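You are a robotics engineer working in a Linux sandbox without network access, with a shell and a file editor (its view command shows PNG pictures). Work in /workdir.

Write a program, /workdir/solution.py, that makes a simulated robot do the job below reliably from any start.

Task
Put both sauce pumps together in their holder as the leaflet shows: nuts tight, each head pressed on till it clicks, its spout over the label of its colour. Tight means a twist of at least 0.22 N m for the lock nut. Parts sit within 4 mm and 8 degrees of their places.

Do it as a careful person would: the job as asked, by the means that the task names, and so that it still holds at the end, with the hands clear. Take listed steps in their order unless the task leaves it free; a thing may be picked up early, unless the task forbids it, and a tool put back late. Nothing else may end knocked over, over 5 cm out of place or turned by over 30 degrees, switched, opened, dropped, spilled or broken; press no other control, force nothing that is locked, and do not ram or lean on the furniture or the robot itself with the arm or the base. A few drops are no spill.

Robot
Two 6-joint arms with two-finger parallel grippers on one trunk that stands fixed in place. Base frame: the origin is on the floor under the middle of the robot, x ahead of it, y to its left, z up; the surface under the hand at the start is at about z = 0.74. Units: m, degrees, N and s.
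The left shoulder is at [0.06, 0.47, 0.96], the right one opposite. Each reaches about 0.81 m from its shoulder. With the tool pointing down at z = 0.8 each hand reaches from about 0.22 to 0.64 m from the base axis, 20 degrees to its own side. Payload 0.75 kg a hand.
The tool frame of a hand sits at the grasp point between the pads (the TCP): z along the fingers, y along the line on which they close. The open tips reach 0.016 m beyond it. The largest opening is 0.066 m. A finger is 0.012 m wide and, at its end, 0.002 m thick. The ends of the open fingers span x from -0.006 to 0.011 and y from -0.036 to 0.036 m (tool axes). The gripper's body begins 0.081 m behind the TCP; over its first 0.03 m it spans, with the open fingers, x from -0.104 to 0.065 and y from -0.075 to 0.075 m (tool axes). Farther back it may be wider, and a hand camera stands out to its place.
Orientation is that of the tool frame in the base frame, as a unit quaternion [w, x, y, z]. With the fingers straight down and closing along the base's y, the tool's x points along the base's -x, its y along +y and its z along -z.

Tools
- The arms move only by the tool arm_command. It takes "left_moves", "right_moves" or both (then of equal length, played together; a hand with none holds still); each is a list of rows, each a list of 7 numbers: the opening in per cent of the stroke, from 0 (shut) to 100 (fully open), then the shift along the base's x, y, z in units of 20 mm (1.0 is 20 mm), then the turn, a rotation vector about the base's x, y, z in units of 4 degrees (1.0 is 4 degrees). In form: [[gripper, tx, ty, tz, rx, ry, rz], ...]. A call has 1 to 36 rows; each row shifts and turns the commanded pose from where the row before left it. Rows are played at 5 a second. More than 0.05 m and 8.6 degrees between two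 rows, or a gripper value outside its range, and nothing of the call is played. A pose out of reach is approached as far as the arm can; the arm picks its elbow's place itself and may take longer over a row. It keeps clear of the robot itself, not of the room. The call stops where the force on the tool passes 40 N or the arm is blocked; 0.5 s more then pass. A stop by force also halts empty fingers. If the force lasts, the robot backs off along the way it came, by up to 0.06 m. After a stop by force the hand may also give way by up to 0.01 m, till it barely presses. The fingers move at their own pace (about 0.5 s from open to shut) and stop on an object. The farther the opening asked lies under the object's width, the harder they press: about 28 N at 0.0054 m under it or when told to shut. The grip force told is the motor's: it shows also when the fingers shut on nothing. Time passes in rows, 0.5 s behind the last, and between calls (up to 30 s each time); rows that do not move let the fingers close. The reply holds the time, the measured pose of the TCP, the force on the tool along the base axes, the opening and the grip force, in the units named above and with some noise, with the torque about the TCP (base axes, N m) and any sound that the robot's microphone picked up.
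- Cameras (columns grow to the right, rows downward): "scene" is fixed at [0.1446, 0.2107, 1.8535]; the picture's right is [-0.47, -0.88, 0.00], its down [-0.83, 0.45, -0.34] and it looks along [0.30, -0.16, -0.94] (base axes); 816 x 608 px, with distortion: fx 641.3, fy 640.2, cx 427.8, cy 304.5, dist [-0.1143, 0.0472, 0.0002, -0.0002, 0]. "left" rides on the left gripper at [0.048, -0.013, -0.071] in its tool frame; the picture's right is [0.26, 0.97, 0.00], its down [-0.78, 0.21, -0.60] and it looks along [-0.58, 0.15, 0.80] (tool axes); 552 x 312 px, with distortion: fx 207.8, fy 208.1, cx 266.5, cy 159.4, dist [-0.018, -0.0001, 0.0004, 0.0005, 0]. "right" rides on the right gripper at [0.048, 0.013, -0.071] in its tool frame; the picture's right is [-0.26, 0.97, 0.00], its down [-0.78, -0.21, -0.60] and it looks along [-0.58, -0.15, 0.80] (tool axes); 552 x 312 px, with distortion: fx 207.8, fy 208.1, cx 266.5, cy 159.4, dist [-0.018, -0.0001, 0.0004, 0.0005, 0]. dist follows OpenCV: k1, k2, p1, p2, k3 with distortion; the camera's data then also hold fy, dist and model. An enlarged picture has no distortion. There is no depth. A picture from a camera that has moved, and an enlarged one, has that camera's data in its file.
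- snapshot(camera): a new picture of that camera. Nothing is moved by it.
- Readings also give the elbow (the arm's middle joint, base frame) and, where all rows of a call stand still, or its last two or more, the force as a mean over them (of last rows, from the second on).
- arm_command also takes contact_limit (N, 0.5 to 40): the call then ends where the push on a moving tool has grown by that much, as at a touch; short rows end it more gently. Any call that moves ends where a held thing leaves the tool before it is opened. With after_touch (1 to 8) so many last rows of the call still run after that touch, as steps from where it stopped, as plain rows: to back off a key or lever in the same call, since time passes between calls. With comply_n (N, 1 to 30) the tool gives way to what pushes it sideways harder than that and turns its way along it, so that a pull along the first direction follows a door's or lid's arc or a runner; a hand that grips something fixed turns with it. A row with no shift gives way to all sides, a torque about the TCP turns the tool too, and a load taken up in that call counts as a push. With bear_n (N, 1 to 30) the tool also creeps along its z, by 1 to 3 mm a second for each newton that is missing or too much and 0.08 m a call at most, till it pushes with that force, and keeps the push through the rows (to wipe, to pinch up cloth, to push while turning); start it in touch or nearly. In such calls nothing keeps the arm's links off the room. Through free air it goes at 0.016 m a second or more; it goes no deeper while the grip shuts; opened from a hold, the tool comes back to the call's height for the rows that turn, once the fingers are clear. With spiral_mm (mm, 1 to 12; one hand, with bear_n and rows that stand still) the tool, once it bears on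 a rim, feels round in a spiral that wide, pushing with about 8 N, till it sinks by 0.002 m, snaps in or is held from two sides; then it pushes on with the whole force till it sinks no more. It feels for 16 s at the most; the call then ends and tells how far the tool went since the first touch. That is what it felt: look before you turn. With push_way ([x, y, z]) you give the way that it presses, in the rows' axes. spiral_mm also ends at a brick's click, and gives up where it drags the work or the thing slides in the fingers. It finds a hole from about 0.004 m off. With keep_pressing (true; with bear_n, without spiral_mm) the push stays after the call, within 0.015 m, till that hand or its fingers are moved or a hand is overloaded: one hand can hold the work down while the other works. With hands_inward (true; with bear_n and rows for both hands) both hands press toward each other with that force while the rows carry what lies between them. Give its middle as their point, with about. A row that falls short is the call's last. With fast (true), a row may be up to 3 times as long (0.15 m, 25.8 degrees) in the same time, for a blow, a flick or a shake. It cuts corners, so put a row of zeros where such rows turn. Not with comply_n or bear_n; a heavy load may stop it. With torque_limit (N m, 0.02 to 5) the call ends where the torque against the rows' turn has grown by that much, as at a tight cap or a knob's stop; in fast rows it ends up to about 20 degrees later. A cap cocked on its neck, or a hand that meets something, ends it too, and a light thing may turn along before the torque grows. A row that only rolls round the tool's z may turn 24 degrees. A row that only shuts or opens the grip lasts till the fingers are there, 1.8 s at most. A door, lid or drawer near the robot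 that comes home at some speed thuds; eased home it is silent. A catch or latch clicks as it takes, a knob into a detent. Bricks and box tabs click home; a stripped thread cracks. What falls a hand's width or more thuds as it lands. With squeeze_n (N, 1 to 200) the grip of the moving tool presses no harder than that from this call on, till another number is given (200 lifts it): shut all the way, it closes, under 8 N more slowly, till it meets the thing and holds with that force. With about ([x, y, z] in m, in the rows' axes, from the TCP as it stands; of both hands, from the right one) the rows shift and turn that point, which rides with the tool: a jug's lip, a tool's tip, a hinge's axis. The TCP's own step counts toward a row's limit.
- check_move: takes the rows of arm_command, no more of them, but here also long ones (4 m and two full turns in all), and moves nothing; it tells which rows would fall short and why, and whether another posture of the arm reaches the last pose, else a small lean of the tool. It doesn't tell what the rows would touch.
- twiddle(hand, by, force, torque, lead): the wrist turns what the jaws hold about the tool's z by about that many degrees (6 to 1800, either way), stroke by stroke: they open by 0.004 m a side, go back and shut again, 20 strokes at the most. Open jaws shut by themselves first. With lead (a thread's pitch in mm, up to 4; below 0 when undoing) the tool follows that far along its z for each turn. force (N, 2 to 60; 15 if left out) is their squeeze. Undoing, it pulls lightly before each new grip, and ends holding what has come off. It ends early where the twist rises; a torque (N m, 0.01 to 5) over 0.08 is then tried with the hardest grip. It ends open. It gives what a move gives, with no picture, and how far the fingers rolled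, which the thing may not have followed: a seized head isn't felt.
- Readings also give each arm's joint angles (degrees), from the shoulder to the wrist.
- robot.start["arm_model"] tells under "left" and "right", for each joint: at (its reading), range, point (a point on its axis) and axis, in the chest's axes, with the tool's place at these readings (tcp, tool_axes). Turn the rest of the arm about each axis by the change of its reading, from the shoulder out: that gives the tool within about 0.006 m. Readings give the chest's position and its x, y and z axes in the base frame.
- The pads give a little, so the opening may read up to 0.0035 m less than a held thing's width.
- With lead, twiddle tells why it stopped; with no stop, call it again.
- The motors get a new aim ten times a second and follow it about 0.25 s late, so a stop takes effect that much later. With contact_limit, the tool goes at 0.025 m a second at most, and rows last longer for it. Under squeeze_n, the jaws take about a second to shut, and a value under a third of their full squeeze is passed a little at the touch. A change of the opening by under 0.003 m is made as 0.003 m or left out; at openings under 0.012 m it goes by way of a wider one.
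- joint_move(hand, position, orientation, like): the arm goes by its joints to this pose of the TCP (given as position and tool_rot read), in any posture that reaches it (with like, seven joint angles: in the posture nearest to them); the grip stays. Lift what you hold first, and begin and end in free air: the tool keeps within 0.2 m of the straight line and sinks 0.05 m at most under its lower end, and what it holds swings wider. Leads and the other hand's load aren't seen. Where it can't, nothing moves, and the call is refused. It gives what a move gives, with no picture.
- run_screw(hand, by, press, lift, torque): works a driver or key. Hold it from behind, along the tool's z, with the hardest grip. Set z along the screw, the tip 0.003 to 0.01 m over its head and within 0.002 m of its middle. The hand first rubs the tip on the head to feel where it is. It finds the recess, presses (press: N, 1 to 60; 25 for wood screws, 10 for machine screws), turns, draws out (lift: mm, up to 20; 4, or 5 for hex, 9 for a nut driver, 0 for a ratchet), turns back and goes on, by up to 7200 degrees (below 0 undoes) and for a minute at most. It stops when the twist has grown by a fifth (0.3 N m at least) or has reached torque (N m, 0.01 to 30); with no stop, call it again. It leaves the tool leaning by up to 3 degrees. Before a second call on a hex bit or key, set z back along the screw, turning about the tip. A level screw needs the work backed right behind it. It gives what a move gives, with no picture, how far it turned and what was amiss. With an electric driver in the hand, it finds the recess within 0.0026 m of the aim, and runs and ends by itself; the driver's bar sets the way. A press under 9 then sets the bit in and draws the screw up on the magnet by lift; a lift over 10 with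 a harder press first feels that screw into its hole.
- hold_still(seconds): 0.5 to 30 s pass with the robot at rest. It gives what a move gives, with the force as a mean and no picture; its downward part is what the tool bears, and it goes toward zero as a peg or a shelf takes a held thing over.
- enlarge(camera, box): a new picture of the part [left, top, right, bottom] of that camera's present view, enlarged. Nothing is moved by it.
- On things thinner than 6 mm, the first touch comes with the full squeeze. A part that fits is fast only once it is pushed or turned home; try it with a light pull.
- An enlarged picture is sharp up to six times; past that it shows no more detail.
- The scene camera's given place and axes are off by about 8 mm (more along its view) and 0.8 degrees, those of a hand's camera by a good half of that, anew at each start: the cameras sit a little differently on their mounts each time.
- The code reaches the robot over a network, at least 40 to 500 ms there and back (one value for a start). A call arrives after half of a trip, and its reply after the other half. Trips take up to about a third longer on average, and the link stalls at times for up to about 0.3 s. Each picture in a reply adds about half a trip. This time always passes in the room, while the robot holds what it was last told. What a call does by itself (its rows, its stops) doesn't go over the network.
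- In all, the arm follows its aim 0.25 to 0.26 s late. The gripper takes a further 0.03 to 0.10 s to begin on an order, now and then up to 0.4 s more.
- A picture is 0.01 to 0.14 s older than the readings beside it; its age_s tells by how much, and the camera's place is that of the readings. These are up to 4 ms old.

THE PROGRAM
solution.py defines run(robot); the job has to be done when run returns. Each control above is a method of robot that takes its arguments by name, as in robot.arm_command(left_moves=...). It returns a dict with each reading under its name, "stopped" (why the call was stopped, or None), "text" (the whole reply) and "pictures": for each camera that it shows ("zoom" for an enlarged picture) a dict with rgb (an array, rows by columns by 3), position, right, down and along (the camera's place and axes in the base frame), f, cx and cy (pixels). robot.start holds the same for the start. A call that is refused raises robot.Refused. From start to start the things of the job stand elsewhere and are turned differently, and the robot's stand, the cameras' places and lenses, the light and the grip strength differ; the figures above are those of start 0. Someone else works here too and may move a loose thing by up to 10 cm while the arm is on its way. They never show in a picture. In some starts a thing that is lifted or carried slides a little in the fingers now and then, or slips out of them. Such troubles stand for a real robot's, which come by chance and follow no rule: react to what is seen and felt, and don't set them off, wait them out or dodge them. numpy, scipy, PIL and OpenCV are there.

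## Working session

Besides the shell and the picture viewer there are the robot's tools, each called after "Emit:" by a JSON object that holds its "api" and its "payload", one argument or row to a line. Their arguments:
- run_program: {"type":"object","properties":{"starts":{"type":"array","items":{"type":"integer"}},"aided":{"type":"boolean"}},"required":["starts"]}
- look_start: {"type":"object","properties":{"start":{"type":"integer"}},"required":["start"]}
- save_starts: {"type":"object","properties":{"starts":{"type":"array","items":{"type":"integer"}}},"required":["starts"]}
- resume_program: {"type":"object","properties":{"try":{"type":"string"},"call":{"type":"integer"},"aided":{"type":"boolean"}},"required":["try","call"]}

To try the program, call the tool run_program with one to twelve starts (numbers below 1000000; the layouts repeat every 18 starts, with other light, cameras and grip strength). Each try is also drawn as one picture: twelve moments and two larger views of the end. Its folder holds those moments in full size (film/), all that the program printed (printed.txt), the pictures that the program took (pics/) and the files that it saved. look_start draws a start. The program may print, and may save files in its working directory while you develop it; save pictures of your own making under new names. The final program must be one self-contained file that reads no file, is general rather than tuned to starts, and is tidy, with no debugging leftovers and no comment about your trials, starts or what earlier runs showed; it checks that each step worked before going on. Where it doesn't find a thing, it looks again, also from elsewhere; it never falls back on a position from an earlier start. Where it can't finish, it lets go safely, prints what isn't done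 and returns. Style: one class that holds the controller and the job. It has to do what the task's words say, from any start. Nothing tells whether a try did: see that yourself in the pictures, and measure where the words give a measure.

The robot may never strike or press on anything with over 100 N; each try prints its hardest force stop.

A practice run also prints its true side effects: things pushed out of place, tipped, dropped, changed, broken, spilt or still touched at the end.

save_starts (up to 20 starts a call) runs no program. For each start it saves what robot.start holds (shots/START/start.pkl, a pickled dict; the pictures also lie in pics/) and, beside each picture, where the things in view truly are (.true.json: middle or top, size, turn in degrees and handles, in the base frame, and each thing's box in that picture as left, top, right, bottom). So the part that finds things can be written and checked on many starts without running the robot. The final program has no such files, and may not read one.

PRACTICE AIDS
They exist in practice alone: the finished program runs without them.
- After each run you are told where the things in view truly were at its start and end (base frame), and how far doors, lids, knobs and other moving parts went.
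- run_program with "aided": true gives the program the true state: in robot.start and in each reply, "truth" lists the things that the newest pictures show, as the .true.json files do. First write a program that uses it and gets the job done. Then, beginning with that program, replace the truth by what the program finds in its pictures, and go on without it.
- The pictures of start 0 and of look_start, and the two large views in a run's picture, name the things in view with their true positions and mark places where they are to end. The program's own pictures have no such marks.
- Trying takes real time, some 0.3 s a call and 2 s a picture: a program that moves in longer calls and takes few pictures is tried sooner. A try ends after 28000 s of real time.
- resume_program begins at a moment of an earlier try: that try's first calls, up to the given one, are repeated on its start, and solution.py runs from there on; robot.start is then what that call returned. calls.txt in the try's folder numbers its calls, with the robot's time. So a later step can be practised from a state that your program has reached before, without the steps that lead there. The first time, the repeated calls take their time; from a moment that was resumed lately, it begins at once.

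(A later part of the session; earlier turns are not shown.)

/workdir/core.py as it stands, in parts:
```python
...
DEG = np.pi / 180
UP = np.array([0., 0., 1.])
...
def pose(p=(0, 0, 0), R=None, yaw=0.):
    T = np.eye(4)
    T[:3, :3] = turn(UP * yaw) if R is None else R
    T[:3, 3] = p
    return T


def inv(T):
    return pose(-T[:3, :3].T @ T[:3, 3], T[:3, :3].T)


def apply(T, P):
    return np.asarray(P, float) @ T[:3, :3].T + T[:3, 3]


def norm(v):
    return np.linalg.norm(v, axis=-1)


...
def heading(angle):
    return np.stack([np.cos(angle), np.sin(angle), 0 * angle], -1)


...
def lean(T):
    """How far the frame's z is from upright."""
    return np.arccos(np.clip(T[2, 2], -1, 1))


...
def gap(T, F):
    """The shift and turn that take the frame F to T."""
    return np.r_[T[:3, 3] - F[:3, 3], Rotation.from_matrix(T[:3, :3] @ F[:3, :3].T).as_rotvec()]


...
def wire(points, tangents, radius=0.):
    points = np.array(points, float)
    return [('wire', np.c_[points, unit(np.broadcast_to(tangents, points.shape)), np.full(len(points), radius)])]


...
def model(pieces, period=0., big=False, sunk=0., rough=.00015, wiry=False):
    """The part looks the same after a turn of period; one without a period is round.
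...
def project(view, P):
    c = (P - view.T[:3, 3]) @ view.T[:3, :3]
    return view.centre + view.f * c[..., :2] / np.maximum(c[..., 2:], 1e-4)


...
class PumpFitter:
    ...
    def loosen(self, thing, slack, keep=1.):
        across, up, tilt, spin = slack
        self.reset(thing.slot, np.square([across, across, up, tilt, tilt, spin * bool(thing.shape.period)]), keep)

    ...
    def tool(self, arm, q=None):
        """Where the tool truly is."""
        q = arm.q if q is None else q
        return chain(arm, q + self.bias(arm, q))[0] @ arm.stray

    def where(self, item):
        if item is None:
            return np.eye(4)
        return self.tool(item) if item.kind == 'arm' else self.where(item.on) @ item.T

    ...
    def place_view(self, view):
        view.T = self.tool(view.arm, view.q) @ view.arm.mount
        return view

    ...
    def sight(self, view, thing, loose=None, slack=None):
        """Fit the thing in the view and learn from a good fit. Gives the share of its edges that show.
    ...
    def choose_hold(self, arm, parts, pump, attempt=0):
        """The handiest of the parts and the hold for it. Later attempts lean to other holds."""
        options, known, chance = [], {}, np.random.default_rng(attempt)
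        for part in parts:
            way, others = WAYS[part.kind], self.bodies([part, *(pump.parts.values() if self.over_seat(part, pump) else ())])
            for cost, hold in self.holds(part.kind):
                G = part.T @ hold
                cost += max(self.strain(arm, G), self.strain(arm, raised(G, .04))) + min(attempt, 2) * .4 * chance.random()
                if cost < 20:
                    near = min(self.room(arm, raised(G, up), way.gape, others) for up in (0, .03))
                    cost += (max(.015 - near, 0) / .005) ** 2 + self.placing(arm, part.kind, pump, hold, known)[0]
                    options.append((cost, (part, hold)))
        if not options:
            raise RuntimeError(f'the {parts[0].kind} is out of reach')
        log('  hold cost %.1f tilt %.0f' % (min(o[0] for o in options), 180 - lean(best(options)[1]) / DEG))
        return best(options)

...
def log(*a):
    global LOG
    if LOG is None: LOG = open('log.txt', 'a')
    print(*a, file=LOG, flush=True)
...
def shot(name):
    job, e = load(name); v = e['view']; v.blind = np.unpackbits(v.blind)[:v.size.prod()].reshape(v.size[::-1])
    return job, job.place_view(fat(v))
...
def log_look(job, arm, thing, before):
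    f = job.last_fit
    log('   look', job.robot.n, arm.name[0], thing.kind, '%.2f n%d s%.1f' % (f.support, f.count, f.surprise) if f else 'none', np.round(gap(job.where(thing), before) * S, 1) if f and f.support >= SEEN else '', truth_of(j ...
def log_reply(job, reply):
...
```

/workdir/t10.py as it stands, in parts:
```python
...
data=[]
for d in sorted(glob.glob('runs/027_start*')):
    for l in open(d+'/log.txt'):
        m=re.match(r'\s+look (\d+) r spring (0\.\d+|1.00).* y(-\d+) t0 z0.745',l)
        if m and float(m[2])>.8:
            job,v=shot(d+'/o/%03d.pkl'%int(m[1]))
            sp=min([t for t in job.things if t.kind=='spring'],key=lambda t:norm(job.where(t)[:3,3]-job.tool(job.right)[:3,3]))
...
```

View /workdir/v/a.png

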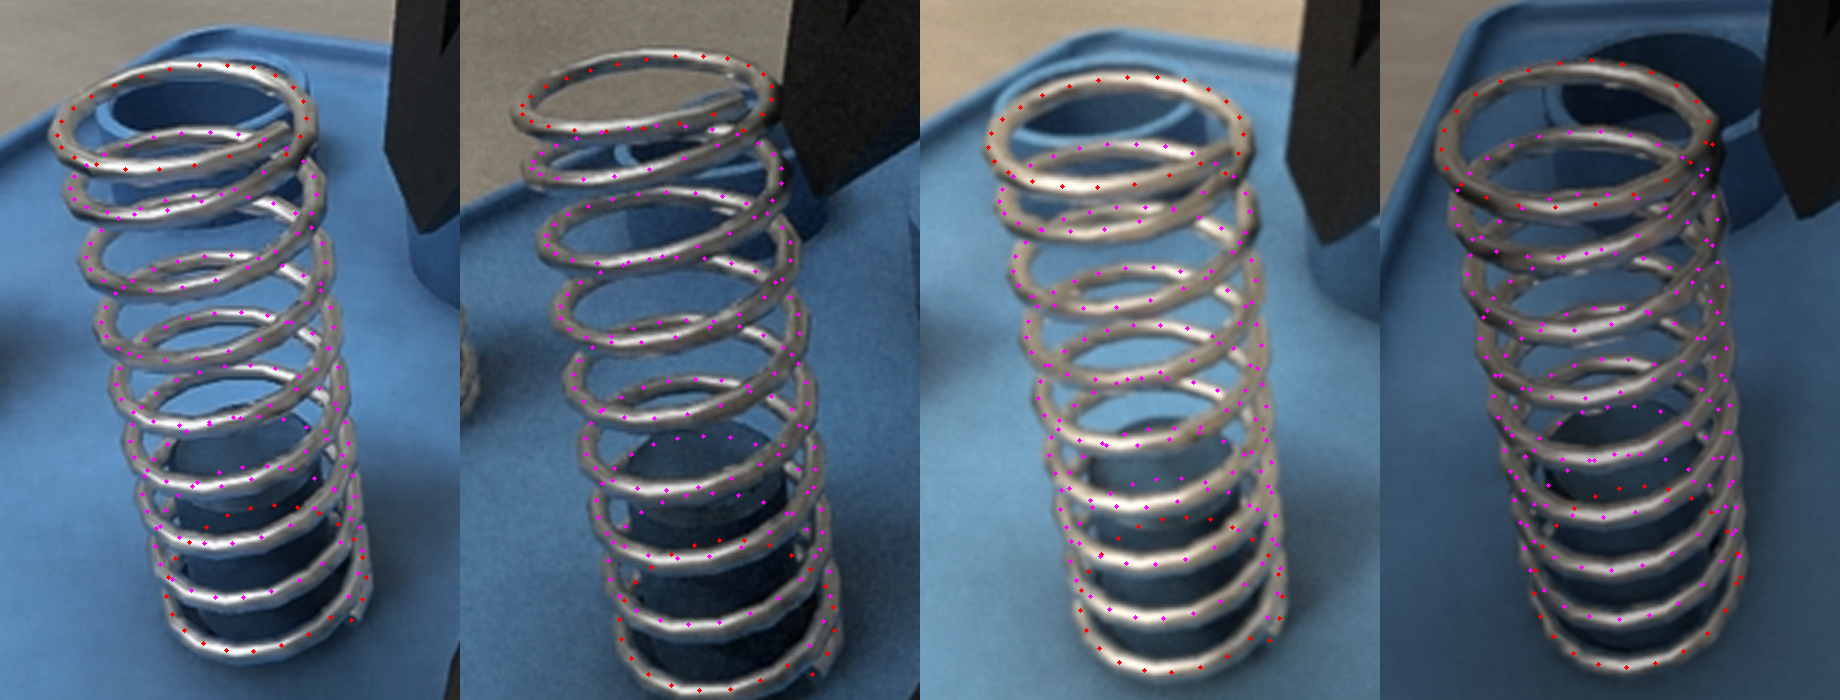

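```bash
cd /workdir && cat > t11.py <<'E'
from core import *
import re,glob
def coils(turns,n=12):
    t=(np.arange(turns*n)+.5)/n
    def at(t): return .01115*heading(2*np.pi*t)+UP*np.clip(.0075*t-.00375,.0009,.0591)[:,None]
    return wire(at(t),at(t+.01)-at(t),.00085)
FOOT=model(coils(int(sys.argv[1])),2*np.pi,rough=.0002); FULL=model(coils(9),2*np.pi,rough=.0002)
ims=[]
for d in sorted(glob.glob('runs/027_start*')):
    if d[-3:] not in sys.argv[2:]: continue
    last=None
    for l in open(d+'/log.txt'):
        m=re.match(r'\s+look (\d+) (.) spring .* y(-?\d+) t(\d+) z(0.\d+)',l)
        if not m: continue
        job,v=shot(d+'/o/%03d.pkl'%int(m[1])); R=job.right
        if R.load is None:
            sp=min([t for t in job.things if t.kind=='spring'],key=lambda t:norm(job.where(t)[:3,3]-job.tool(job.right)[:3,3]))
            tray=pose(job.where(sp)[:3,3],yaw=int(m[3])*DEG); last=None; continue
        sp=R.load; old=job.where(sp); sp.shape=FOOT
        if last is None: sp.T=inv(R.taken_at)@tray; job.loosen(sp,(.002,.001,3*DEG,4*DEG),0.)
        else: sp.T=last; job.loosen(sp,(.0012,.001,2*DEG,3*DEG),0.)
        b=job.where(sp); s=job.sight(v,sp,sp,(.004,.003,6*DEG,5*DEG)); f=job.last_fit; last=sp.T
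        txt='%s %s %s %.2f'%(d[-3:],m[1],m[2],s)
        print(txt,f and ('n%d s%.1f'%(f.count,f.surprise)),np.round(gap(job.where(sp),b)*S,1),'vs old',np.round(gap(job.where(sp),old)[:3]*1e3,1),'tilt %.0f'%(lean(job.where(sp))/DEG),'true',m[4])
        T=job.where(sp); c=project(job.place_view(v),apply(T,UP*.018)); h=v.f*.032/norm(v.T[:3,3]-T[:3,3]); k=140/h
        M=np.array([[-k,0,100+k*c[0]],[0,-k,140+k*c[1]]]); im=cv2.warpAffine(v.rgb,M,(200,280),flags=cv2.INTER_CUBIC)
        for p in project(v,apply(T,FOOT.wires[:,:3]))@M[:,:2].T+M[:,2]: cv2.circle(im,tuple(np.round(p).astype(int)),1,(255,0,0),-1)
        cv2.putText(im,txt,(2,12),0,.45,(255,255,0)); ims.append(im)
c=9; ims+=[ims[0]*0]*(-len(ims)%c)
cv2.imwrite('v/a.png',np.vstack([np.hstack(ims[i:i+c]) for i in range(0,len(ims),c)])[:,:,::-1])
E
python3 t11.py 4 181 194 2>&1 | cut -c1-130; rm -f log.txt
```

```text
181 316 r 0.73 n96 s1.3 [-0.6 -0.8  0.5 -0.7  2.7  0.8] vs old [-0.2  0.6 -0.7] tilt 2 true 3
181 319 r 0.83 n96 s0.5 [-0.2 -0.2  0.2 -0.5  0.1 -0.1] vs old [1.7 2.7 8.6] tilt 6 true 6
181 320 l 0.76 n96 s2.1 [-0.9 -2.   1.1  1.3  0.  -0.2] vs old [-0.1 -0.5 10.3] tilt 8 true 6
181 323 r 0.81 n96 s1.1 [ 0.   0.6 -0.  -1.8  0.1 -0.5] vs old [0.2 0.8 9.6] tilt 1 true 1
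181 324 l 0.73 n95 s1.1 [-0.6 -0.1 -0.5  0.1  0.9 -0.8] vs old [-0.5  1.1  8.3] tilt 2 true 1
181 326 l 0.79 n96 s1.2 [-0.6 -0.3 -0.9 -0.3 -0.4  0.2] vs old [-1.1  1.2  7. ] tilt 2 true 1
181 330 r 0.80 n96 s1.6 [ 1.  -2.1  3.8 -4.6  1.8 -1. ] vs old [ 0.1 -0.5 -1.6] tilt 6 true 8
181 331 l 0.83 n96 s0.9 [-0.9 -2.3  1.3 -2.1  1.4 -0.1] vs old [ 0.8 -0.6 -1.1] tilt 8 true 8
181 336 r 0.82 n96 s0.6 [-0.5  0.3  0.2 -0.4 -0.  -0.7] vs old [ 0.6  0.9 -1.2] tilt 4 true 3
181 337 l 0.82 n96 s1.9 [-0.7 -1.8  1.1  0.3 -0.9  0. ] vs old [ 0.2 -0.5 -0.1] tilt 3 true 3
181 339 l 0.77 n86 s2.1 [-1.  -2.1  0.4 -0.2  1.3  0.2] vs old [ 0.1 -1.5 -0.2] tilt 4 true 5
181 343 r 0.78 n96 s1.4 [-0.3  1.   0.  -1.5  1.1 -0.7] vs old [ 0.3 -0.2 -2. ] tilt 4 true 4
181 344 l 0.84 n96 s1.3 [-0.2 -1.2  1.  -0.4 -0.5  0.4] vs old [ 0.2 -1.1 -1. ] tilt 4 true 4
181 348 l 0.83 n54 s1.7 [ 0.2  0.7 -0.9  1.9 -1.4 -0.1] vs old [ 0.2 -0.3 -3.4] tilt 3 true 3
181 363 r 0.72 n96 s1.3 [-1.3 -0.9  0.1 -0.3  2.7  0.5] vs old [-1.4 -0.6 -0.3] tilt 3 true 3
181 366 r 0.78 n96 s0.9 [ 0.2 -0.6  0.2 -1.1 -0.4 -0. ] vs old [-0.8 -1.1 -0.4] tilt 5 true 5
181 367 l 0.78 n96 s2.7 [ 1.5 -0.3  1.5  1.2  0.5 -0.3] vs old [ 0.7 -1.1  1.6] tilt 4 true 5
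181 372 l 0.86 n88 s0.7 [ 0.2 -0.7  0.3 -3.9  0.3 -0.3] vs old [ 0.9 -1.3  2.5] tilt 4 true 6
181 376 r 0.74 n96 s2.0 [-3.9 -5.  -1.  -4.7  6.3  1.4] vs old [-1.9 -3.9  2.1] tilt 9 true 15
181 377 l 0.73 n96 s1.8 [-1.1 -4.9  2.5 -3.7 -0.4  1.3] vs old [-2.6 -8.5  4.4] tilt 12 true 15
181 380 l 0.73 n96 s2.1 [-0.3 -1.9  1.7 -1.2  0.2 -0.1] vs old [ -2.9 -10.3   5.8] tilt 13 true 14
181 385 r 0.76 n96 s1.6 [-0.2  2.7  2.8 -6.5  2.7 -1.2] vs old [-2.7 -5.  26.8] tilt 20 true 22
181 386 l 0.86 n96 s1.8 [-1.6 -4.7  3.6 -1.5  0.7 -0.8] vs old [-4.3 -9.7 30.4] tilt 21 true 22
181 391 r 0.78 n96 s1.9 [-1.1  1.2  1.  -0.7  0.3 -0.6] vs old [ -8.8 -10.2  39.9] tilt 19 true 19
181 392 l 0.79 n96 s2.0 [-0.6 -2.1  1.4  0.4  0.1  0.3] vs old [ -9.4 -12.3  41.3] tilt 19 true 19
181 397 r 0.78 n96 s1.0 [-0.2  1.   0.1 -0.7  0.  -0.4] vs old [-14.4 -15.9  36.5] tilt 20 true 20
181 398 l 0.76 n96 s1.6 [-0.7 -1.4  1.1 -0.6  0.9  0.1] vs old [-15.  -17.3  37.6] tilt 21 true 20
181 403 l 0.80 n96 s1.1 [ 0.2 -0.4 -0.   1.3 -1.4 -0.4] vs old [-12.8 -19.9  36.6] tilt 18 true 19
194 312 r 0.75 n96 s1.8 [ 0.1 -2.4 -0.5 -2.8  2.2 -0. ] vs old [-0.4 -1.1 -1. ] tilt 3 true 4
194 315 r 0.89 n96 s0.8 [-0.2 -0.3  0.5 -0.5 -0.   0.2] vs old [ 1.9  2.1 -6.2] tilt 6 true 6
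194 316 l 0.85 n96 s1.3 [ 0.8 -2.7  2.4  0.7  1.2  0.1] vs old [ 2.4 -0.8 -2.9] tilt 6 true 6
194 321 r 0.88 n96 s2.2 [-1.5  1.6 -0.7 -1.3 -1.  -0.2] vs old [ 1.7  1.6 -5.2] tilt 1 true 0
194 322 l 0.86 n96 s3.0 [ 0.5 -1.   1.9  1.1  0.6 -0.4] vs old [ 2.   0.2 -2.7] tilt 1 true 0
194 324 l 0.84 n33 s1.3 [-0.3 -0.7 -2.9 -0.  -0.7 -0.1] vs old [ 2.  -0.6 -4.9] tilt 2 true 1
194 338 r 0.77 n96 s1.9 [-1.2 -1.3  0.8 -0.4  2.7  0.2] vs old [-1.  -0.6  0.2] tilt 2 true 3
194 341 r 0.85 n96 s0.6 [ 0.1 -0.2  0.3 -0.1 -0.5  0.2] vs old [4.  3.7 4.3] tilt 4 true 5
194 342 l 0.80 n96 s1.9 [-0.4 -4.3 -2.6  0.7  3.1 -1.1] vs old [ 2.9 -0.6  1.3] tilt 7 true 5
194 347 r 0.87 n96 s1.2 [ 1.1  4.4  0.8 -2.4 -2.2 -0.1] vs old [5.7 5.8 9.7] tilt 0 true 1
194 348 l 0.77 n96 s1.8 [-4.4 -4.5  0.6  0.5  0.8 -0. ] vs old [ 0.6  1.  11.2] tilt 1 true 1
194 350 r 0.89 n96 s1.3 [ 3.6  3.8  0.5  0.  -0.1 -0. ] vs old [ 5.6  5.3 11.6] tilt 4 true 3
194 351 l 0.78 n96 s1.5 [-3.6 -3.2  0.3  1.9  1.1  1.8] vs old [ 1.5  1.9 11.7] tilt 6 true 3
194 354 l 0.79 n96 s2.1 [-0.2 -1.2  1.4 -1.1 -1.2 -1.7] vs old [ 0.5  0.4 14.4] tilt 4 true 2
```

View /workdir/v/a.png

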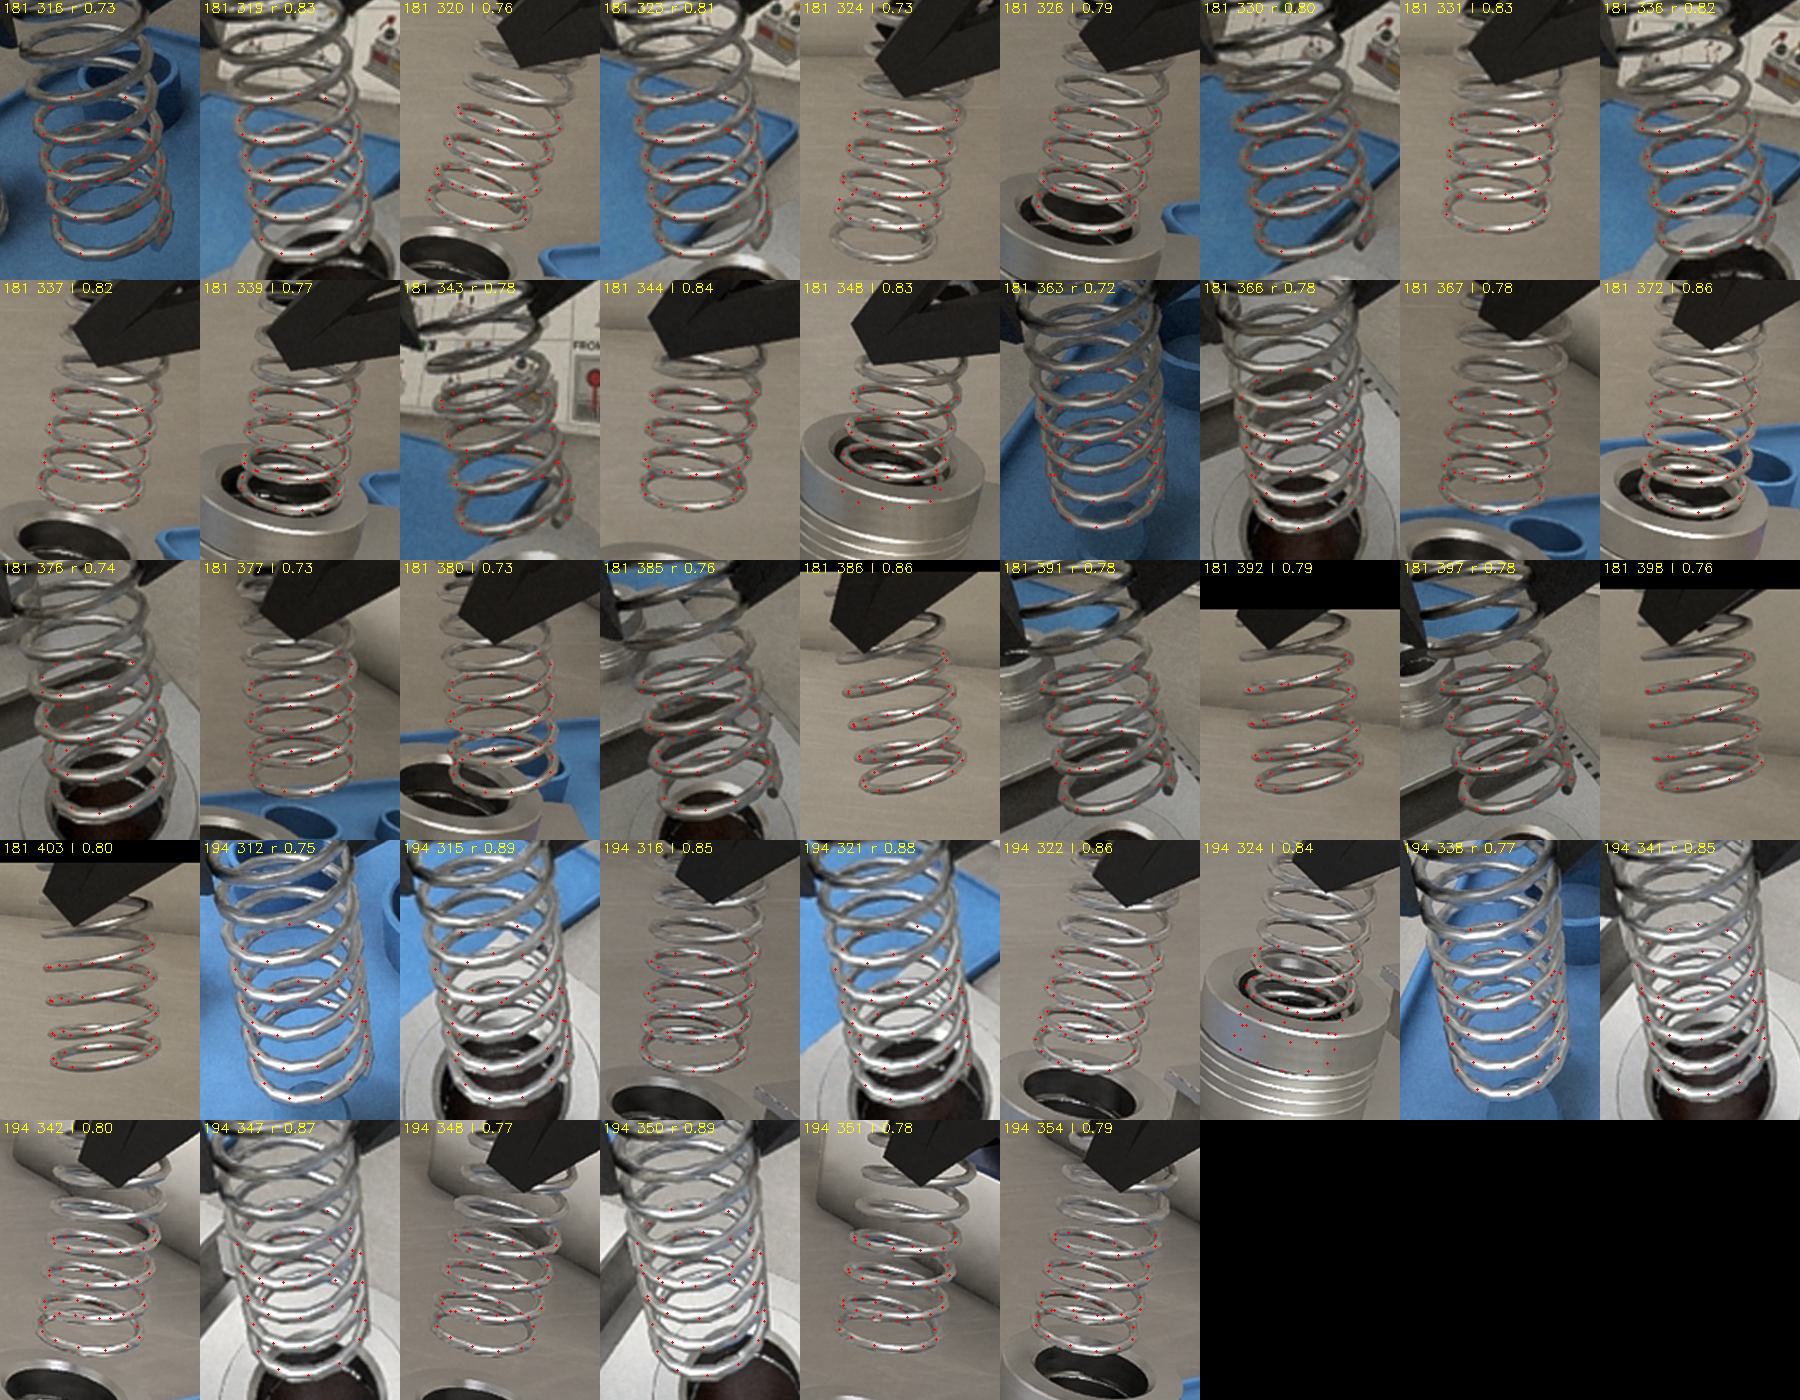

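```bash
cd /workdir && grep -h "shove\|STOP" runs/027_start181/log.txt | cut -c1-90; grep -h "shove" runs/027_start{183,197}/log.txt | cut -c1-90; grep -h -A1 "moved" runs/027_start*/log.txt | grep "look" | awk '{print $4}' | sort | uniq -c
```

```text
   shove 5.5 [-8.02  0.54 -0.53] [17.7, 10.6, 0.3] 0.0154
   shove 5.5 [-4.19  1.51 -0.86] [13.6, 3.6, -0.8] 0.0154
   shove 5.5 [-8.28  2.86 -1.04] [19.9, 8.5, 0.7] 0.0154
   shove 7.0 [-8.1   2.75 -1.05] [17.6, 3.3, 0.0] 0.0154
   shove 8.5 [-6.61  2.38 -1.38] [16.8, 0.6, 0.2] 0.0154
STOP 52 stopped in row 5 (right hand): the arm was blocked; the commanded pose is now the 
   shove 8.5 [-1.39  1.09 -0.78] [-2.1, -1.1, 1.0] 0.0156
   shove 8.5 [-4.54  0.66 -1.55] [18.4, 3.4, 0.7] 0.0156
   shove 8.5 [-3.52  0.53 -1.82] [18.7, 4.7, 0.1] 0.0156
   shove 8.5 [-5.79  0.83 -1.96] [19.4, 4.0, 2.0] 0.0156
   shove 8.5 [-4.09  0.58 -2.04] [17.2, -2.1, -0.8] 0.0156
   shove 8.5 [-5.27  0.93 -2.17] [19.6, 6.0, -0.2] 0.0156
   shove 8.5 [-3.36  0.35 -2.3 ] [18.5, 1.2, 0.6] 0.0156
   shove 8.5 [-6.07  0.6  -2.29] [18.2, 4.8, 0.0] 0.0156
   shove 10.0 [-5.35  0.72 -2.29] [16.8, 0.8, 0.0] 0.0156
STOP 61 stopped in row 4 (right hand): the arm was blocked; the commanded pose is now the 
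   shove 10.0 [ 1.07 -0.68 -2.16] [-1.4, -0.2, 0.0] 0.0158
   shove 10.0 [-4.21 -0.33 -2.45] [20.5, 5.0, 1.9] 0.0156
STOP 63 stopped in row 6 (right hand): the arm was blocked; the commanded pose is now the 
   shove 10.0 [-3.69  1.26 -2.07] [-2.3, 0.9, 0.5] 0.0156
STOP 64 stopped in row 7 (right hand): the arm was blocked; the commanded pose is now the 
   shove 10.0 [-8.46  0.67 -2.07] [-2.2, -0.8, -0.6] 0.0156
STOP 65 stopped in row 8 (right hand): the arm was blocked; the commanded pose is now the 
   shove 11.5 [-5.91  0.6  -2.17] [-1.5, -0.2, 0.1] 0.0158
STOP 66 stopped in row 7 (right hand): the arm was blocked; the commanded pose is now the 
   shove 11.5 [-3.36  0.01 -2.32] [-0.4, 1.3, -0.5] 0.0158
STOP 67 stopped in row 7 (right hand): the arm was blocked; the commanded pose is now the 
   shove 11.5 [-6.02  0.21 -2.41] [-1.9, -2.1, 0.8] 0.0158
STOP 68 stopped in row 7 (right hand): the arm was blocked; the commanded pose is now the 
   shove 11.5 [-3.55  0.3  -2.42] [-1.0, -0.9, 0.6] 0.0158
   shove 5.5 [-10.25  -0.38  -0.27] [16.9, -7.0, -0.3] 0.0269
   shove 7.0 [-9.01 -1.05 -0.23] [16.1, -4.2, -0.1] 0.0269
   shove 8.5 [-7.45 -1.19 -0.73] [17.2, -1.2, 0.6] 0.0269
   shove 8.5 [-4.79 -1.39 -0.71] [18.5, 1.3, -0.4] 0.0269
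   shove 8.5 [-6.24 -1.75 -0.34] [20.0, -0.8, 0.3] 0.0269
   shove 10.0 [-5.02 -1.26 -0.55] [17.3, 1.7, 0.0] 0.0269
   shove 10.0 [-3.3  -0.86 -0.55] [17.9, 2.2, 0.9] 0.0269
   shove 10.0 [-0.56  0.23 -0.47] [16.7, 1.7, -0.6] 0.0271
   shove 4.0 [-2.57 -1.49 -0.44] [11.4, 17.5, -0.3] 0.0152
   shove 4.0 [-2.37 -0.87 -0.77] [11.8, 17.7, 0.0] 0.0152
   shove 4.0 [-2.66 -1.49 -1.01] [12.5, 16.8, -0.4] 0.0152
   shove 4.0 [-2.55 -0.92 -1.43] [12.6, 16.9, -0.3] 0.0152
   shove 4.0 [-2.75 -0.99 -1.64] [11.5, 15.5, 0.1] 0.0152
   shove 4.0 [-3.19 -1.43 -2.05] [11.2, 16.0, 0.1] 0.0152
   shove 4.0 [-2.82 -1.25 -2.12] [10.9, 13.2, -0.3] 0.0152
   shove 4.0 [-2.97 -1.41 -2.3 ] [10.3, 15.4, -0.3] 0.0152
   shove 4.0 [-2.93 -1.08 -2.48] [11.1, 14.5, 0.5] 0.0152
     34 barrel
      7 cover
      2 holder
     11 jar
      1 nut
      5 plunger
     40 spring
      9 yellow
```

```bash
cd /workdir && ls && wc -l src/*.py && cat mk.sh && cat src/a_geom.py src/b_shapes.py
```

```text
core.py
dims.py
job.py
kin.py
lib0.py
m.sh
meas.py
mk.sh
mock.py
mont.py
old
pics
runs
s0.pkl
s21.pkl
shapes.py
shots
solution.py
src
start0
t1.py
t10.py
t11.py
t2.py
t3.py
t4.py
t5.py
t6.py
t7.py
t8.py
t9.py
v
vis.py
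  167 src/a_geom.py
  227 src/b_shapes.py
  253 src/c_vision.py
  474 src/d_ctl.py
   83 src/dev.py
  548 src/e2_job.py
  118 src/e_job.py
    4 src/f_run.py
    5 src/sv.py
    7 src/x.py
 1886 total
#!/bin/bash
cd /workdir
if [ "$1" = final ]; then cat src/a_geom.py src/b_shapes.py src/c_vision.py src/d_ctl.py src/e_job.py src/e2_job.py src/f_run.py > solution.py
else cat src/a_geom.py src/b_shapes.py src/c_vision.py src/d_ctl.py src/e_job.py src/e2_job.py src/dev.py > core.py; cat core.py src/${1:-x}.py > solution.py; fi
python3 -c "import ast;ast.parse(open('solution.py').read())"
"""Put two sauce pumps together in their holder.

The hand cameras fit edge models of the parts. One Kalman filter holds the parts' poses together
with what is wrong in the arms' readings and in the cameras' mounts. The left hand sets in jars
and covers, the right hand everything else. Lengths are in metres and angles in radians.
"""
from functools import lru_cache
from itertools import groupby, product
from types import SimpleNamespace as Record

import cv2
import numpy as np
from scipy.linalg import block_diag
from scipy.spatial.transform import Rotation

DEG = np.pi / 180
UP = np.array([0., 0., 1.])
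JOINTS = [0, 1, 3, 4, 5, 6]
TABLE, TRAY = .74, .745
SEEN = .6


# ---------------------------------------------------------------- geometry

def turn(vector):
    return Rotation.from_rotvec(vector).as_matrix()


def pose(p=(0, 0, 0), R=None, yaw=0.):
    T = np.eye(4)
    T[:3, :3] = turn(UP * yaw) if R is None else R
    T[:3, 3] = p
    return T


def inv(T):
    return pose(-T[:3, :3].T @ T[:3, 3], T[:3, :3].T)


def apply(T, P):
    return np.asarray(P, float) @ T[:3, :3].T + T[:3, 3]


def norm(v):
    return np.linalg.norm(v, axis=-1)


def unit(v):
    return v / np.maximum(norm(v), 1e-12)[..., None]


def wrap(angle, period=2 * np.pi):
    return (angle + period / 2) % period - period / 2


def heading(angle):
    return np.stack([np.cos(angle), np.sin(angle), 0 * angle], -1)


def bearing(v):
    return np.arctan2(v[1], v[0])


def lean(T):
    """How far the frame's z is from upright."""
    return np.arccos(np.clip(T[2, 2], -1, 1))


def raised(T, height):
    return pose(UP * height) @ T


def small(step):
    """The motion made of the shift step[:3] and the turn step[3:]."""
    return pose(step[:3], turn(step[3:]))


def about(pivot, step):
    """The same, turning about pivot."""
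    return pose(pivot) @ small(step) @ pose(-pivot)


def gap(T, F):
    """The shift and turn that take the frame F to T."""
    return np.r_[T[:3, 3] - F[:3, 3], Rotation.from_matrix(T[:3, :3] @ F[:3, :3].T).as_rotvec()]


def between(A, B, s):
    return about(A[:3, 3], s * gap(B, A)) @ A


def lever(T, pivot):
    """Takes a small motion in the frame T to the same motion in base axes about pivot."""
    R = T[:3, :3]
    return np.block([[R, np.cross(R.T, pivot - T[:3, 3]).T], [np.zeros((3, 3)), R]])


def aimed(point, yaw, tilt, depth=0.):
    """The tool pose that points down, tilted toward yaw, with point that far beyond its TCP."""
    R = turn(UP * yaw) @ turn([0, np.pi - tilt, 0])
    return pose(np.asarray(point, float) - depth * R[:, 2], R)


def facing(G):
    """The yaw of such a tool pose."""
    return bearing(G[:3, 1]) - np.pi / 2


def eased(n):
    """n steps up to 1, short at both ends."""
    s = np.arange(1, n + 1) / n
    return s * s * (3 - 2 * s)


def best(options):
    """Of pairs of a cost and a choice, the cheapest choice."""
    return min(options, key=lambda option: option[0])[1]


# ---------------------------------------------------------------- the arms

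def chain(arm, q):
    """The tool pose at the joint angles q, with a point on each joint's axis and the axes."""
    M, points, axes = np.eye(4), [], []
    for point, axis, R in zip(arm.points, arm.axes, turn(arm.axes * (q - arm.rest)[:, None])):
        points.append(apply(M, point))
        axes.append(M[:3, :3] @ axis)
        M = M @ pose(point - R @ point, R)
    return M @ arm.tool, np.array(points), np.array(axes)


def jacobian(points, axes, pivot):
    return np.c_[np.cross(axes, pivot - points), axes].T


def solve(arm, T, q):
    """Joint angles near q that give the tool pose T."""
    for _ in range(20):
        F, points, axes = chain(arm, q)
        J, miss = jacobian(points, axes, F[:3, 3]), gap(T, F)
        if norm(miss) < 1e-6:
            break
        step = np.linalg.solve(J.T @ J + 1e-6 * np.eye(6), J.T @ miss)
        q = q + step / max(1, abs(step).max() / .3)
    return q


def loads(arm, q):
    """Roughly the torque of the arm's own weight on each joint."""
    T, points, axes = chain(arm, q)
    weights = ((points[1:3].mean(0), 8, 2), (points[[2, 4]].mean(0), 7, 4), (apply(T, [0, 0, -.11]), 9, 6))
    return sum(-w * jacobian(points, axes, at)[2] * (np.arange(6) < carriers) for at, w, carriers in weights)


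def stretch(arm, T):
    """How far the wrist is from the shoulder at the tool pose T."""
    return norm(apply(T, [0, 0, -.2]) - arm.points[1])


def wrist_bend(arm, T):
    """The sines of how far the tool at T is bent down from the line of the forearm, and aside."""
    out = apply(T, [0, 0, -.2]) - arm.points[1]
    slope = np.arcsin(unit(out)[2]) - np.arccos(min(norm(out) / .606, 1))
    ahead = unit(out * [1, 1, 0])
    return np.array([ahead * np.sin(slope) - UP * np.cos(slope), np.cross(UP, ahead)]) @ T[:3, 2]


# ---------------------------------------------------------------- models of the parts
# A model is a list of pieces. Wires give edges: a sharp edge has no radius, a round rod shows two
# outlines. Solids hide what is behind them, bulk is only in the way. Spots have a known colour.

def wire(points, tangents, radius=0.):
    points = np.array(points, float)
    return [('wire', np.c_[points, unit(np.broadcast_to(tangents, points.shape)), np.full(len(points), radius)])]


def line(a, b, radius=0., spacing=.006):
    a, b = np.array(a, float), np.array(b, float)
    n = max(2, int(norm(b - a) / spacing))
    return wire(a + np.outer((np.arange(n) + .5) / n, b - a), b - a, radius)


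def frame(x, y0, y1, z, shift=0., spacing=.006, trim=0., radius=0.):
    corners = np.array([(shift - x, y0, z), (shift + x, y0, z), (shift + x, y1, z), (shift - x, y1, z)])
    sides = zip(corners, np.roll(corners, 1, 0))
    return sum((line(a + trim * unit(b - a), b - trim * unit(b - a), radius, spacing) for a, b in sides), [])


def square(half, z, shift=0., **options):
    return frame(half, -half, half, z, shift, **options)


def ring(radius, z, n=32):
    a = np.arange(n) * 2 * np.pi / n
    return wire(radius * heading(a) + UP * z, heading(a + np.pi / 2))


def block(x0, x1, y0, y1, z0, z1):
    return [('solid', np.c_[np.r_[np.eye(3), -np.eye(3)], [x1, y1, z1, -x0, -y0, -z0]])]


def rod(radius, z0, z1, spacing=.005):
    sides = np.c_[heading(np.arange(20) * np.pi / 10), np.full(20, .985 * radius)]
    outline = line(UP * z0, UP * z1, radius, spacing) if spacing else []
    return outline + [('solid', np.r_[sides, [[0, 0, 1, z1], [0, 0, -1, -z0]]])]


def spots(colour, radius, z, n=8):
    return [(colour, radius * heading(np.arange(n) * 2 * np.pi / n) + UP * z)]


def bulk(pieces):
    return [('bulk', data) for _, data in pieces]


def model(pieces, period=0., big=False, sunk=0., rough=.00015, wiry=False):
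    """The part looks the same after a turn of period; one without a period is round.

    A stand on the tray may hide it up to the height sunk. Its edges are true to about rough.
    Of a wiry part only the outline counts."""
    def of(*kinds):
        return [data for kind, data in pieces if kind in kinds]
    wires = np.concatenate([np.zeros((0, 7)), *of('wire')])
    return Record(wires=wires, extent=norm(wires[:, :3]).max(initial=.016), solids=of('solid'), balls=of('ball'),
                  bulk=of('solid', 'bulk'), period=period, big=big, sunk=sunk, rough=rough, wiry=wiry,
                  spots=[piece for piece in pieces if piece[0] not in ('wire', 'solid', 'ball', 'bulk')])


def holder_model():
    pieces = frame(.122, -.0615, .0615, .095) + frame(.122, -.1155, -.0615, .012)
    pieces += frame(.122, -.1155, .0615, 0, spacing=.012) + block(-.122, .122, -.1155, .0615, 0, .012)
    pieces += block(-.122, .122, .047, .0615, 0, .095) + block(-.122, .122, -.0615, -.047, 0, .095)
    pieces += block(-.013, .013, -.06, .06, 0, .095)
    for side in (-1, 1):
        pieces += square(.047, .095, .06 * side) + block(*sorted((.107 * side, .122 * side)), -.06, .06, 0, .095)
        for y in (-.0615, .0615):
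            pieces += line((.122 * side, y, .012), (.122 * side, y, .095), 0, .008)
    return model(pieces, 2 * np.pi, big=True, rough=.0003)


def jar_model():
    pieces = square(.044, .1088, trim=.004, radius=.0013) + square(.0435, 0, trim=.005)
    pieces += block(-.047, .047, -.047, .047, .106, .1086)
    for corner in heading(np.arange(1, 8, 2) * np.pi / 4) * 2 ** .5:
        pieces += line(.0405 * corner + UP * .003, .0423 * corner + UP * .108, .003, .01)
    sides = np.c_[heading(np.arange(8) * np.pi / 4)[:, :2], [-.0164, -.0232] * 4, [.0435, .0603] * 4]
    pieces += [('solid', np.r_[sides, [[0, 0, 1, .108], [0, 0, -1, 0]]])]
    return model(pieces + spots('pale', .04, .11) + spots('pale', .04, .03), np.pi / 2, big=True, rough=.0003)


def cover_model():
    pieces = square(.0485, .012) + square(.0485, .0086) + block(-.0485, .0485, -.0485, .0485, .0086, .012)
    pieces += ring(.021, .03) + ring(.0176, .0307) + rod(.021, .012, .0303, .004) + block(-.041, .041, -.041, .041, 0, .01)
    return model(pieces + spots('pale', .038, .012), np.pi / 2, big=True, rough=.0002)


def head_model(colour):
    pieces = ring(.0193, .014) + ring(.0193, .0235) + ring(.0155, .0278) + ring(.013, 0, 24)
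    pieces += rod(.0193, .014, .0235, .003) + rod(.0155, .0235, .0278, 0) + rod(.013, 0, .014, .003)
    pieces += line((.023, 0, .0188), (.066, 0, .017), .0049, .003) + line((.0805, 0, .012), (.0835, 0, .004), .0049, .003)
    pieces += spots(colour, .012, .027) + [(colour, np.linspace((.025, 0, .018), (.075, 0, .016), 8))]
    return model(pieces + bulk(block(0, .088, -.005, .005, .002, .024)), 2 * np.pi)


def finger_lines(width, side):
    """Corners of a finger's tip and the ways its four edges run back from there, in the tool frame."""
    tip = np.array([[-2.45, 0, 18.3], [7.35, 0, 18.3], [7.35, 2.4, 18.3], [-2.45, 2.4, 18.3]]) / 1000
    back = np.array([[-.358, .097, -1], [.193, .097, -1], [.193, .437, -1], [-.358, .437, -1]])
    return (tip + [0, width / 2, 0]) * [1, side, 1], back * [1, side, 1]


def finger_hulls(width):
    """Corners of the convex pieces that make up the fingers."""
    hulls = []
    for side in (-1, 1):
        tip, back = finger_lines(width, side)
        knuckle = [(x, side * (width / 2 + y), z) for x, z in ((.0195, -.034), (.021, -.058)) for y in (.008, .036)]
        hulls += [np.r_[tip, tip + .075 * back], np.r_[knuckle, tip + .045 * back, tip + .075 * back]]
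    return hulls


def fingers_model(width):
    pieces = []
    for side in (-1, 1):
        tip, back = finger_lines(width, side)
        pieces += line(tip[0], tip[1], 0, .0012)
        for i in (0, 2):
            pieces += line(tip[i] + .002 * back[i], tip[i] + .04 * back[i], 0, .002)
    return model(pieces)


MODELS = {
    'holder': holder_model(),
    'jar': jar_model(),
    'cover': cover_model(),
    'barrel': model(ring(.0205, .126) + ring(.0205, .117) + ring(.0125, .1257) + rod(.016, .005, .117, .008) + rod(.013, 0, .005, 0)
                    + rod(.0205, .117, .126, .003) + spots('pale', .0175, .126) + spots('black', .004, .126), sunk=.016),
    'ball': model([('ball', (.008, .008))] + spots('orange', .003, .01) + bulk(rod(.008, 0, .016, 0))),
    'spring': model(ring(.012, .0595, 24) + ring(.012, .0005, 24) + rod(.012, .001, .059, .003)
                    + spots('pale', .009, .04) + spots('pale', .009, .02), rough=.0004, wiry=True),
    'plunger': model(ring(.0125, .017, 20) + ring(.005, .1, 10) + rod(.0125, 0, .017, .004) + rod(.005, .017, .1)
                     + spots('pale', .009, .017) + [('pale', np.linspace(UP * .02, UP * .1, 8))], sunk=.01),
    'nut': model(ring(.0257, .025) + ring(.026, 0) + rod(.026, 0, .025, .004) + spots('black', .018, .025)),
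    'collar': model(ring(.011, .0134, 24) + ring(.011, 0, 24) + ring(.0054, .0132, 12) + rod(.011, 0, .0134, .003)
                    + spots('green', .008, .014)),
    'red head': head_model('red'),
    'yellow head': head_model('yellow'),
}
LABELS = {x: np.array([(x + dx, -.062, z) for dx in np.linspace(-.03, .03, 7) for z in (.055, .065, .075)]) for x in (-.06, .06)}
DRIP_TRAY = model(frame(.122, -.1155, -.0615, .012) + line((-.122, -.1155, 0), (.122, -.1155, 0)))


@lru_cache
def hand_points(width):
    """Points on the outside of a hand, in its tool frame."""
    points = []
    for side in (-1, 1):
        tip, back = finger_lines(width, side)
        for s in (0, .008, .016, .025, .035, .05, .065, .08):
            corners = tip + s * back
            points += [corners, (corners + np.roll(corners, 1, 0)) / 2]
    body = np.meshgrid(np.linspace(-.104, .04, 8), np.linspace(-.075, .075, 9), [-.081, -.11, -.15])
    camera = np.meshgrid([.045, .066], [-.023, 0, .023], [-.068, -.09])
    return np.concatenate(points + [np.stack(grid, -1).reshape(-1, 3) for grid in (body, camera)])


def shape_points(shape):
    return outline(shape, np.array([1., 0, 0]))[0]


def clearance(P, bodies):
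    """Roughly how near the points come to the bodies, up to 0.05."""
    least = .05
    for shape, T in bodies:
        near = apply(inv(T), P[norm(P - T[:3, 3]) < shape.extent + .05])
        for planes in shape.bulk if len(near) else ():
            least = (near @ planes[:, :3].T - planes[:, 3]).max(1).min(initial=least)
    return least


def outline(shape, eye):
    """Points and tangents of the model's edges as seen from eye, all in its own frame."""
    P, D, r = shape.wires[:, :3], shape.wires[:, 3:6], shape.wires[:, 6:]
    for radius, z in shape.balls:
        view = unit(eye - UP * z)
        flat = unit(np.cross(view, [.3, .5, .1]))
        a = np.arange(16)[:, None] * np.pi / 16
        P, D = np.tile(UP * z, (16, 1)), flat * np.cos(a) + np.cross(view, flat) * np.sin(a)
        r = np.full((16, 1), radius)
    toward = eye - P - ((eye - P) * D).sum(1, keepdims=True) * D
    k = np.minimum(r / np.maximum(norm(toward), 1e-6)[:, None], 1)
    middle, aside = P + r * k * unit(toward), r * np.sqrt(1 - k * k) * np.cross(D, unit(toward))
    thick = r[:, 0] > 0
    return np.r_[middle + aside, (middle - aside)[thick]], np.r_[D, D[thick]]


def hidden(shape, P, eye):
    """Which points lie behind the model's solids, all in its own frame."""
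    covered = np.zeros(len(P), bool)
    for planes in shape.solids:
        a, b = (X @ planes[:, :3].T - planes[:, 3] + .0004 for X in (P, eye))
        s = a / np.where(a == b, 1, a - b)
        enter, leave = np.where((a > 0) & (b <= 0), s, 0).max(1), np.where((a <= 0) & (b > 0), s, 1).min(1)
        covered |= (enter < leave) & ~((a > 0) & (b > 0)).any(1)
    return covered


def unhidden(P, eye, bodies):
    keep = np.ones(len(P), bool)
    for shape, T in bodies:
        back = inv(T)
        keep[keep] = ~hidden(shape, apply(back, P[keep]), apply(back, eye))
    return keep


def in_the_way(shape, T, P, eye):
    """Whether the model at T hides any of the points."""
    ray = P.mean(0) - eye
    aside = T[:3, 3] - eye - ray * np.clip((T[:3, 3] - eye) @ ray / (ray @ ray), 0, 1)
    return norm(aside) < shape.extent + norm(P - P.mean(0)).max() and not unhidden(P, eye, [(shape, T)]).all()


def edges(shape, T, eye, others=(), floor=-1.):
    """The edges of the model at T that show from eye, above the height floor in its own frame."""
    own_eye = apply(inv(T), eye)
    P, D = outline(shape, own_eye)
    keep = P[:, 2] >= floor
    if shape.wiry:
        keep &= (P[:, 2] < P[:, 2].max()) | (((own_eye - P) * P)[:, :2].sum(1) < 0)
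    P, D = apply(T, P[keep]), D[keep] @ T[:3, :3].T
    keep = unhidden(P, eye, [(shape, T), *others])
    return P[keep], D[keep]
```

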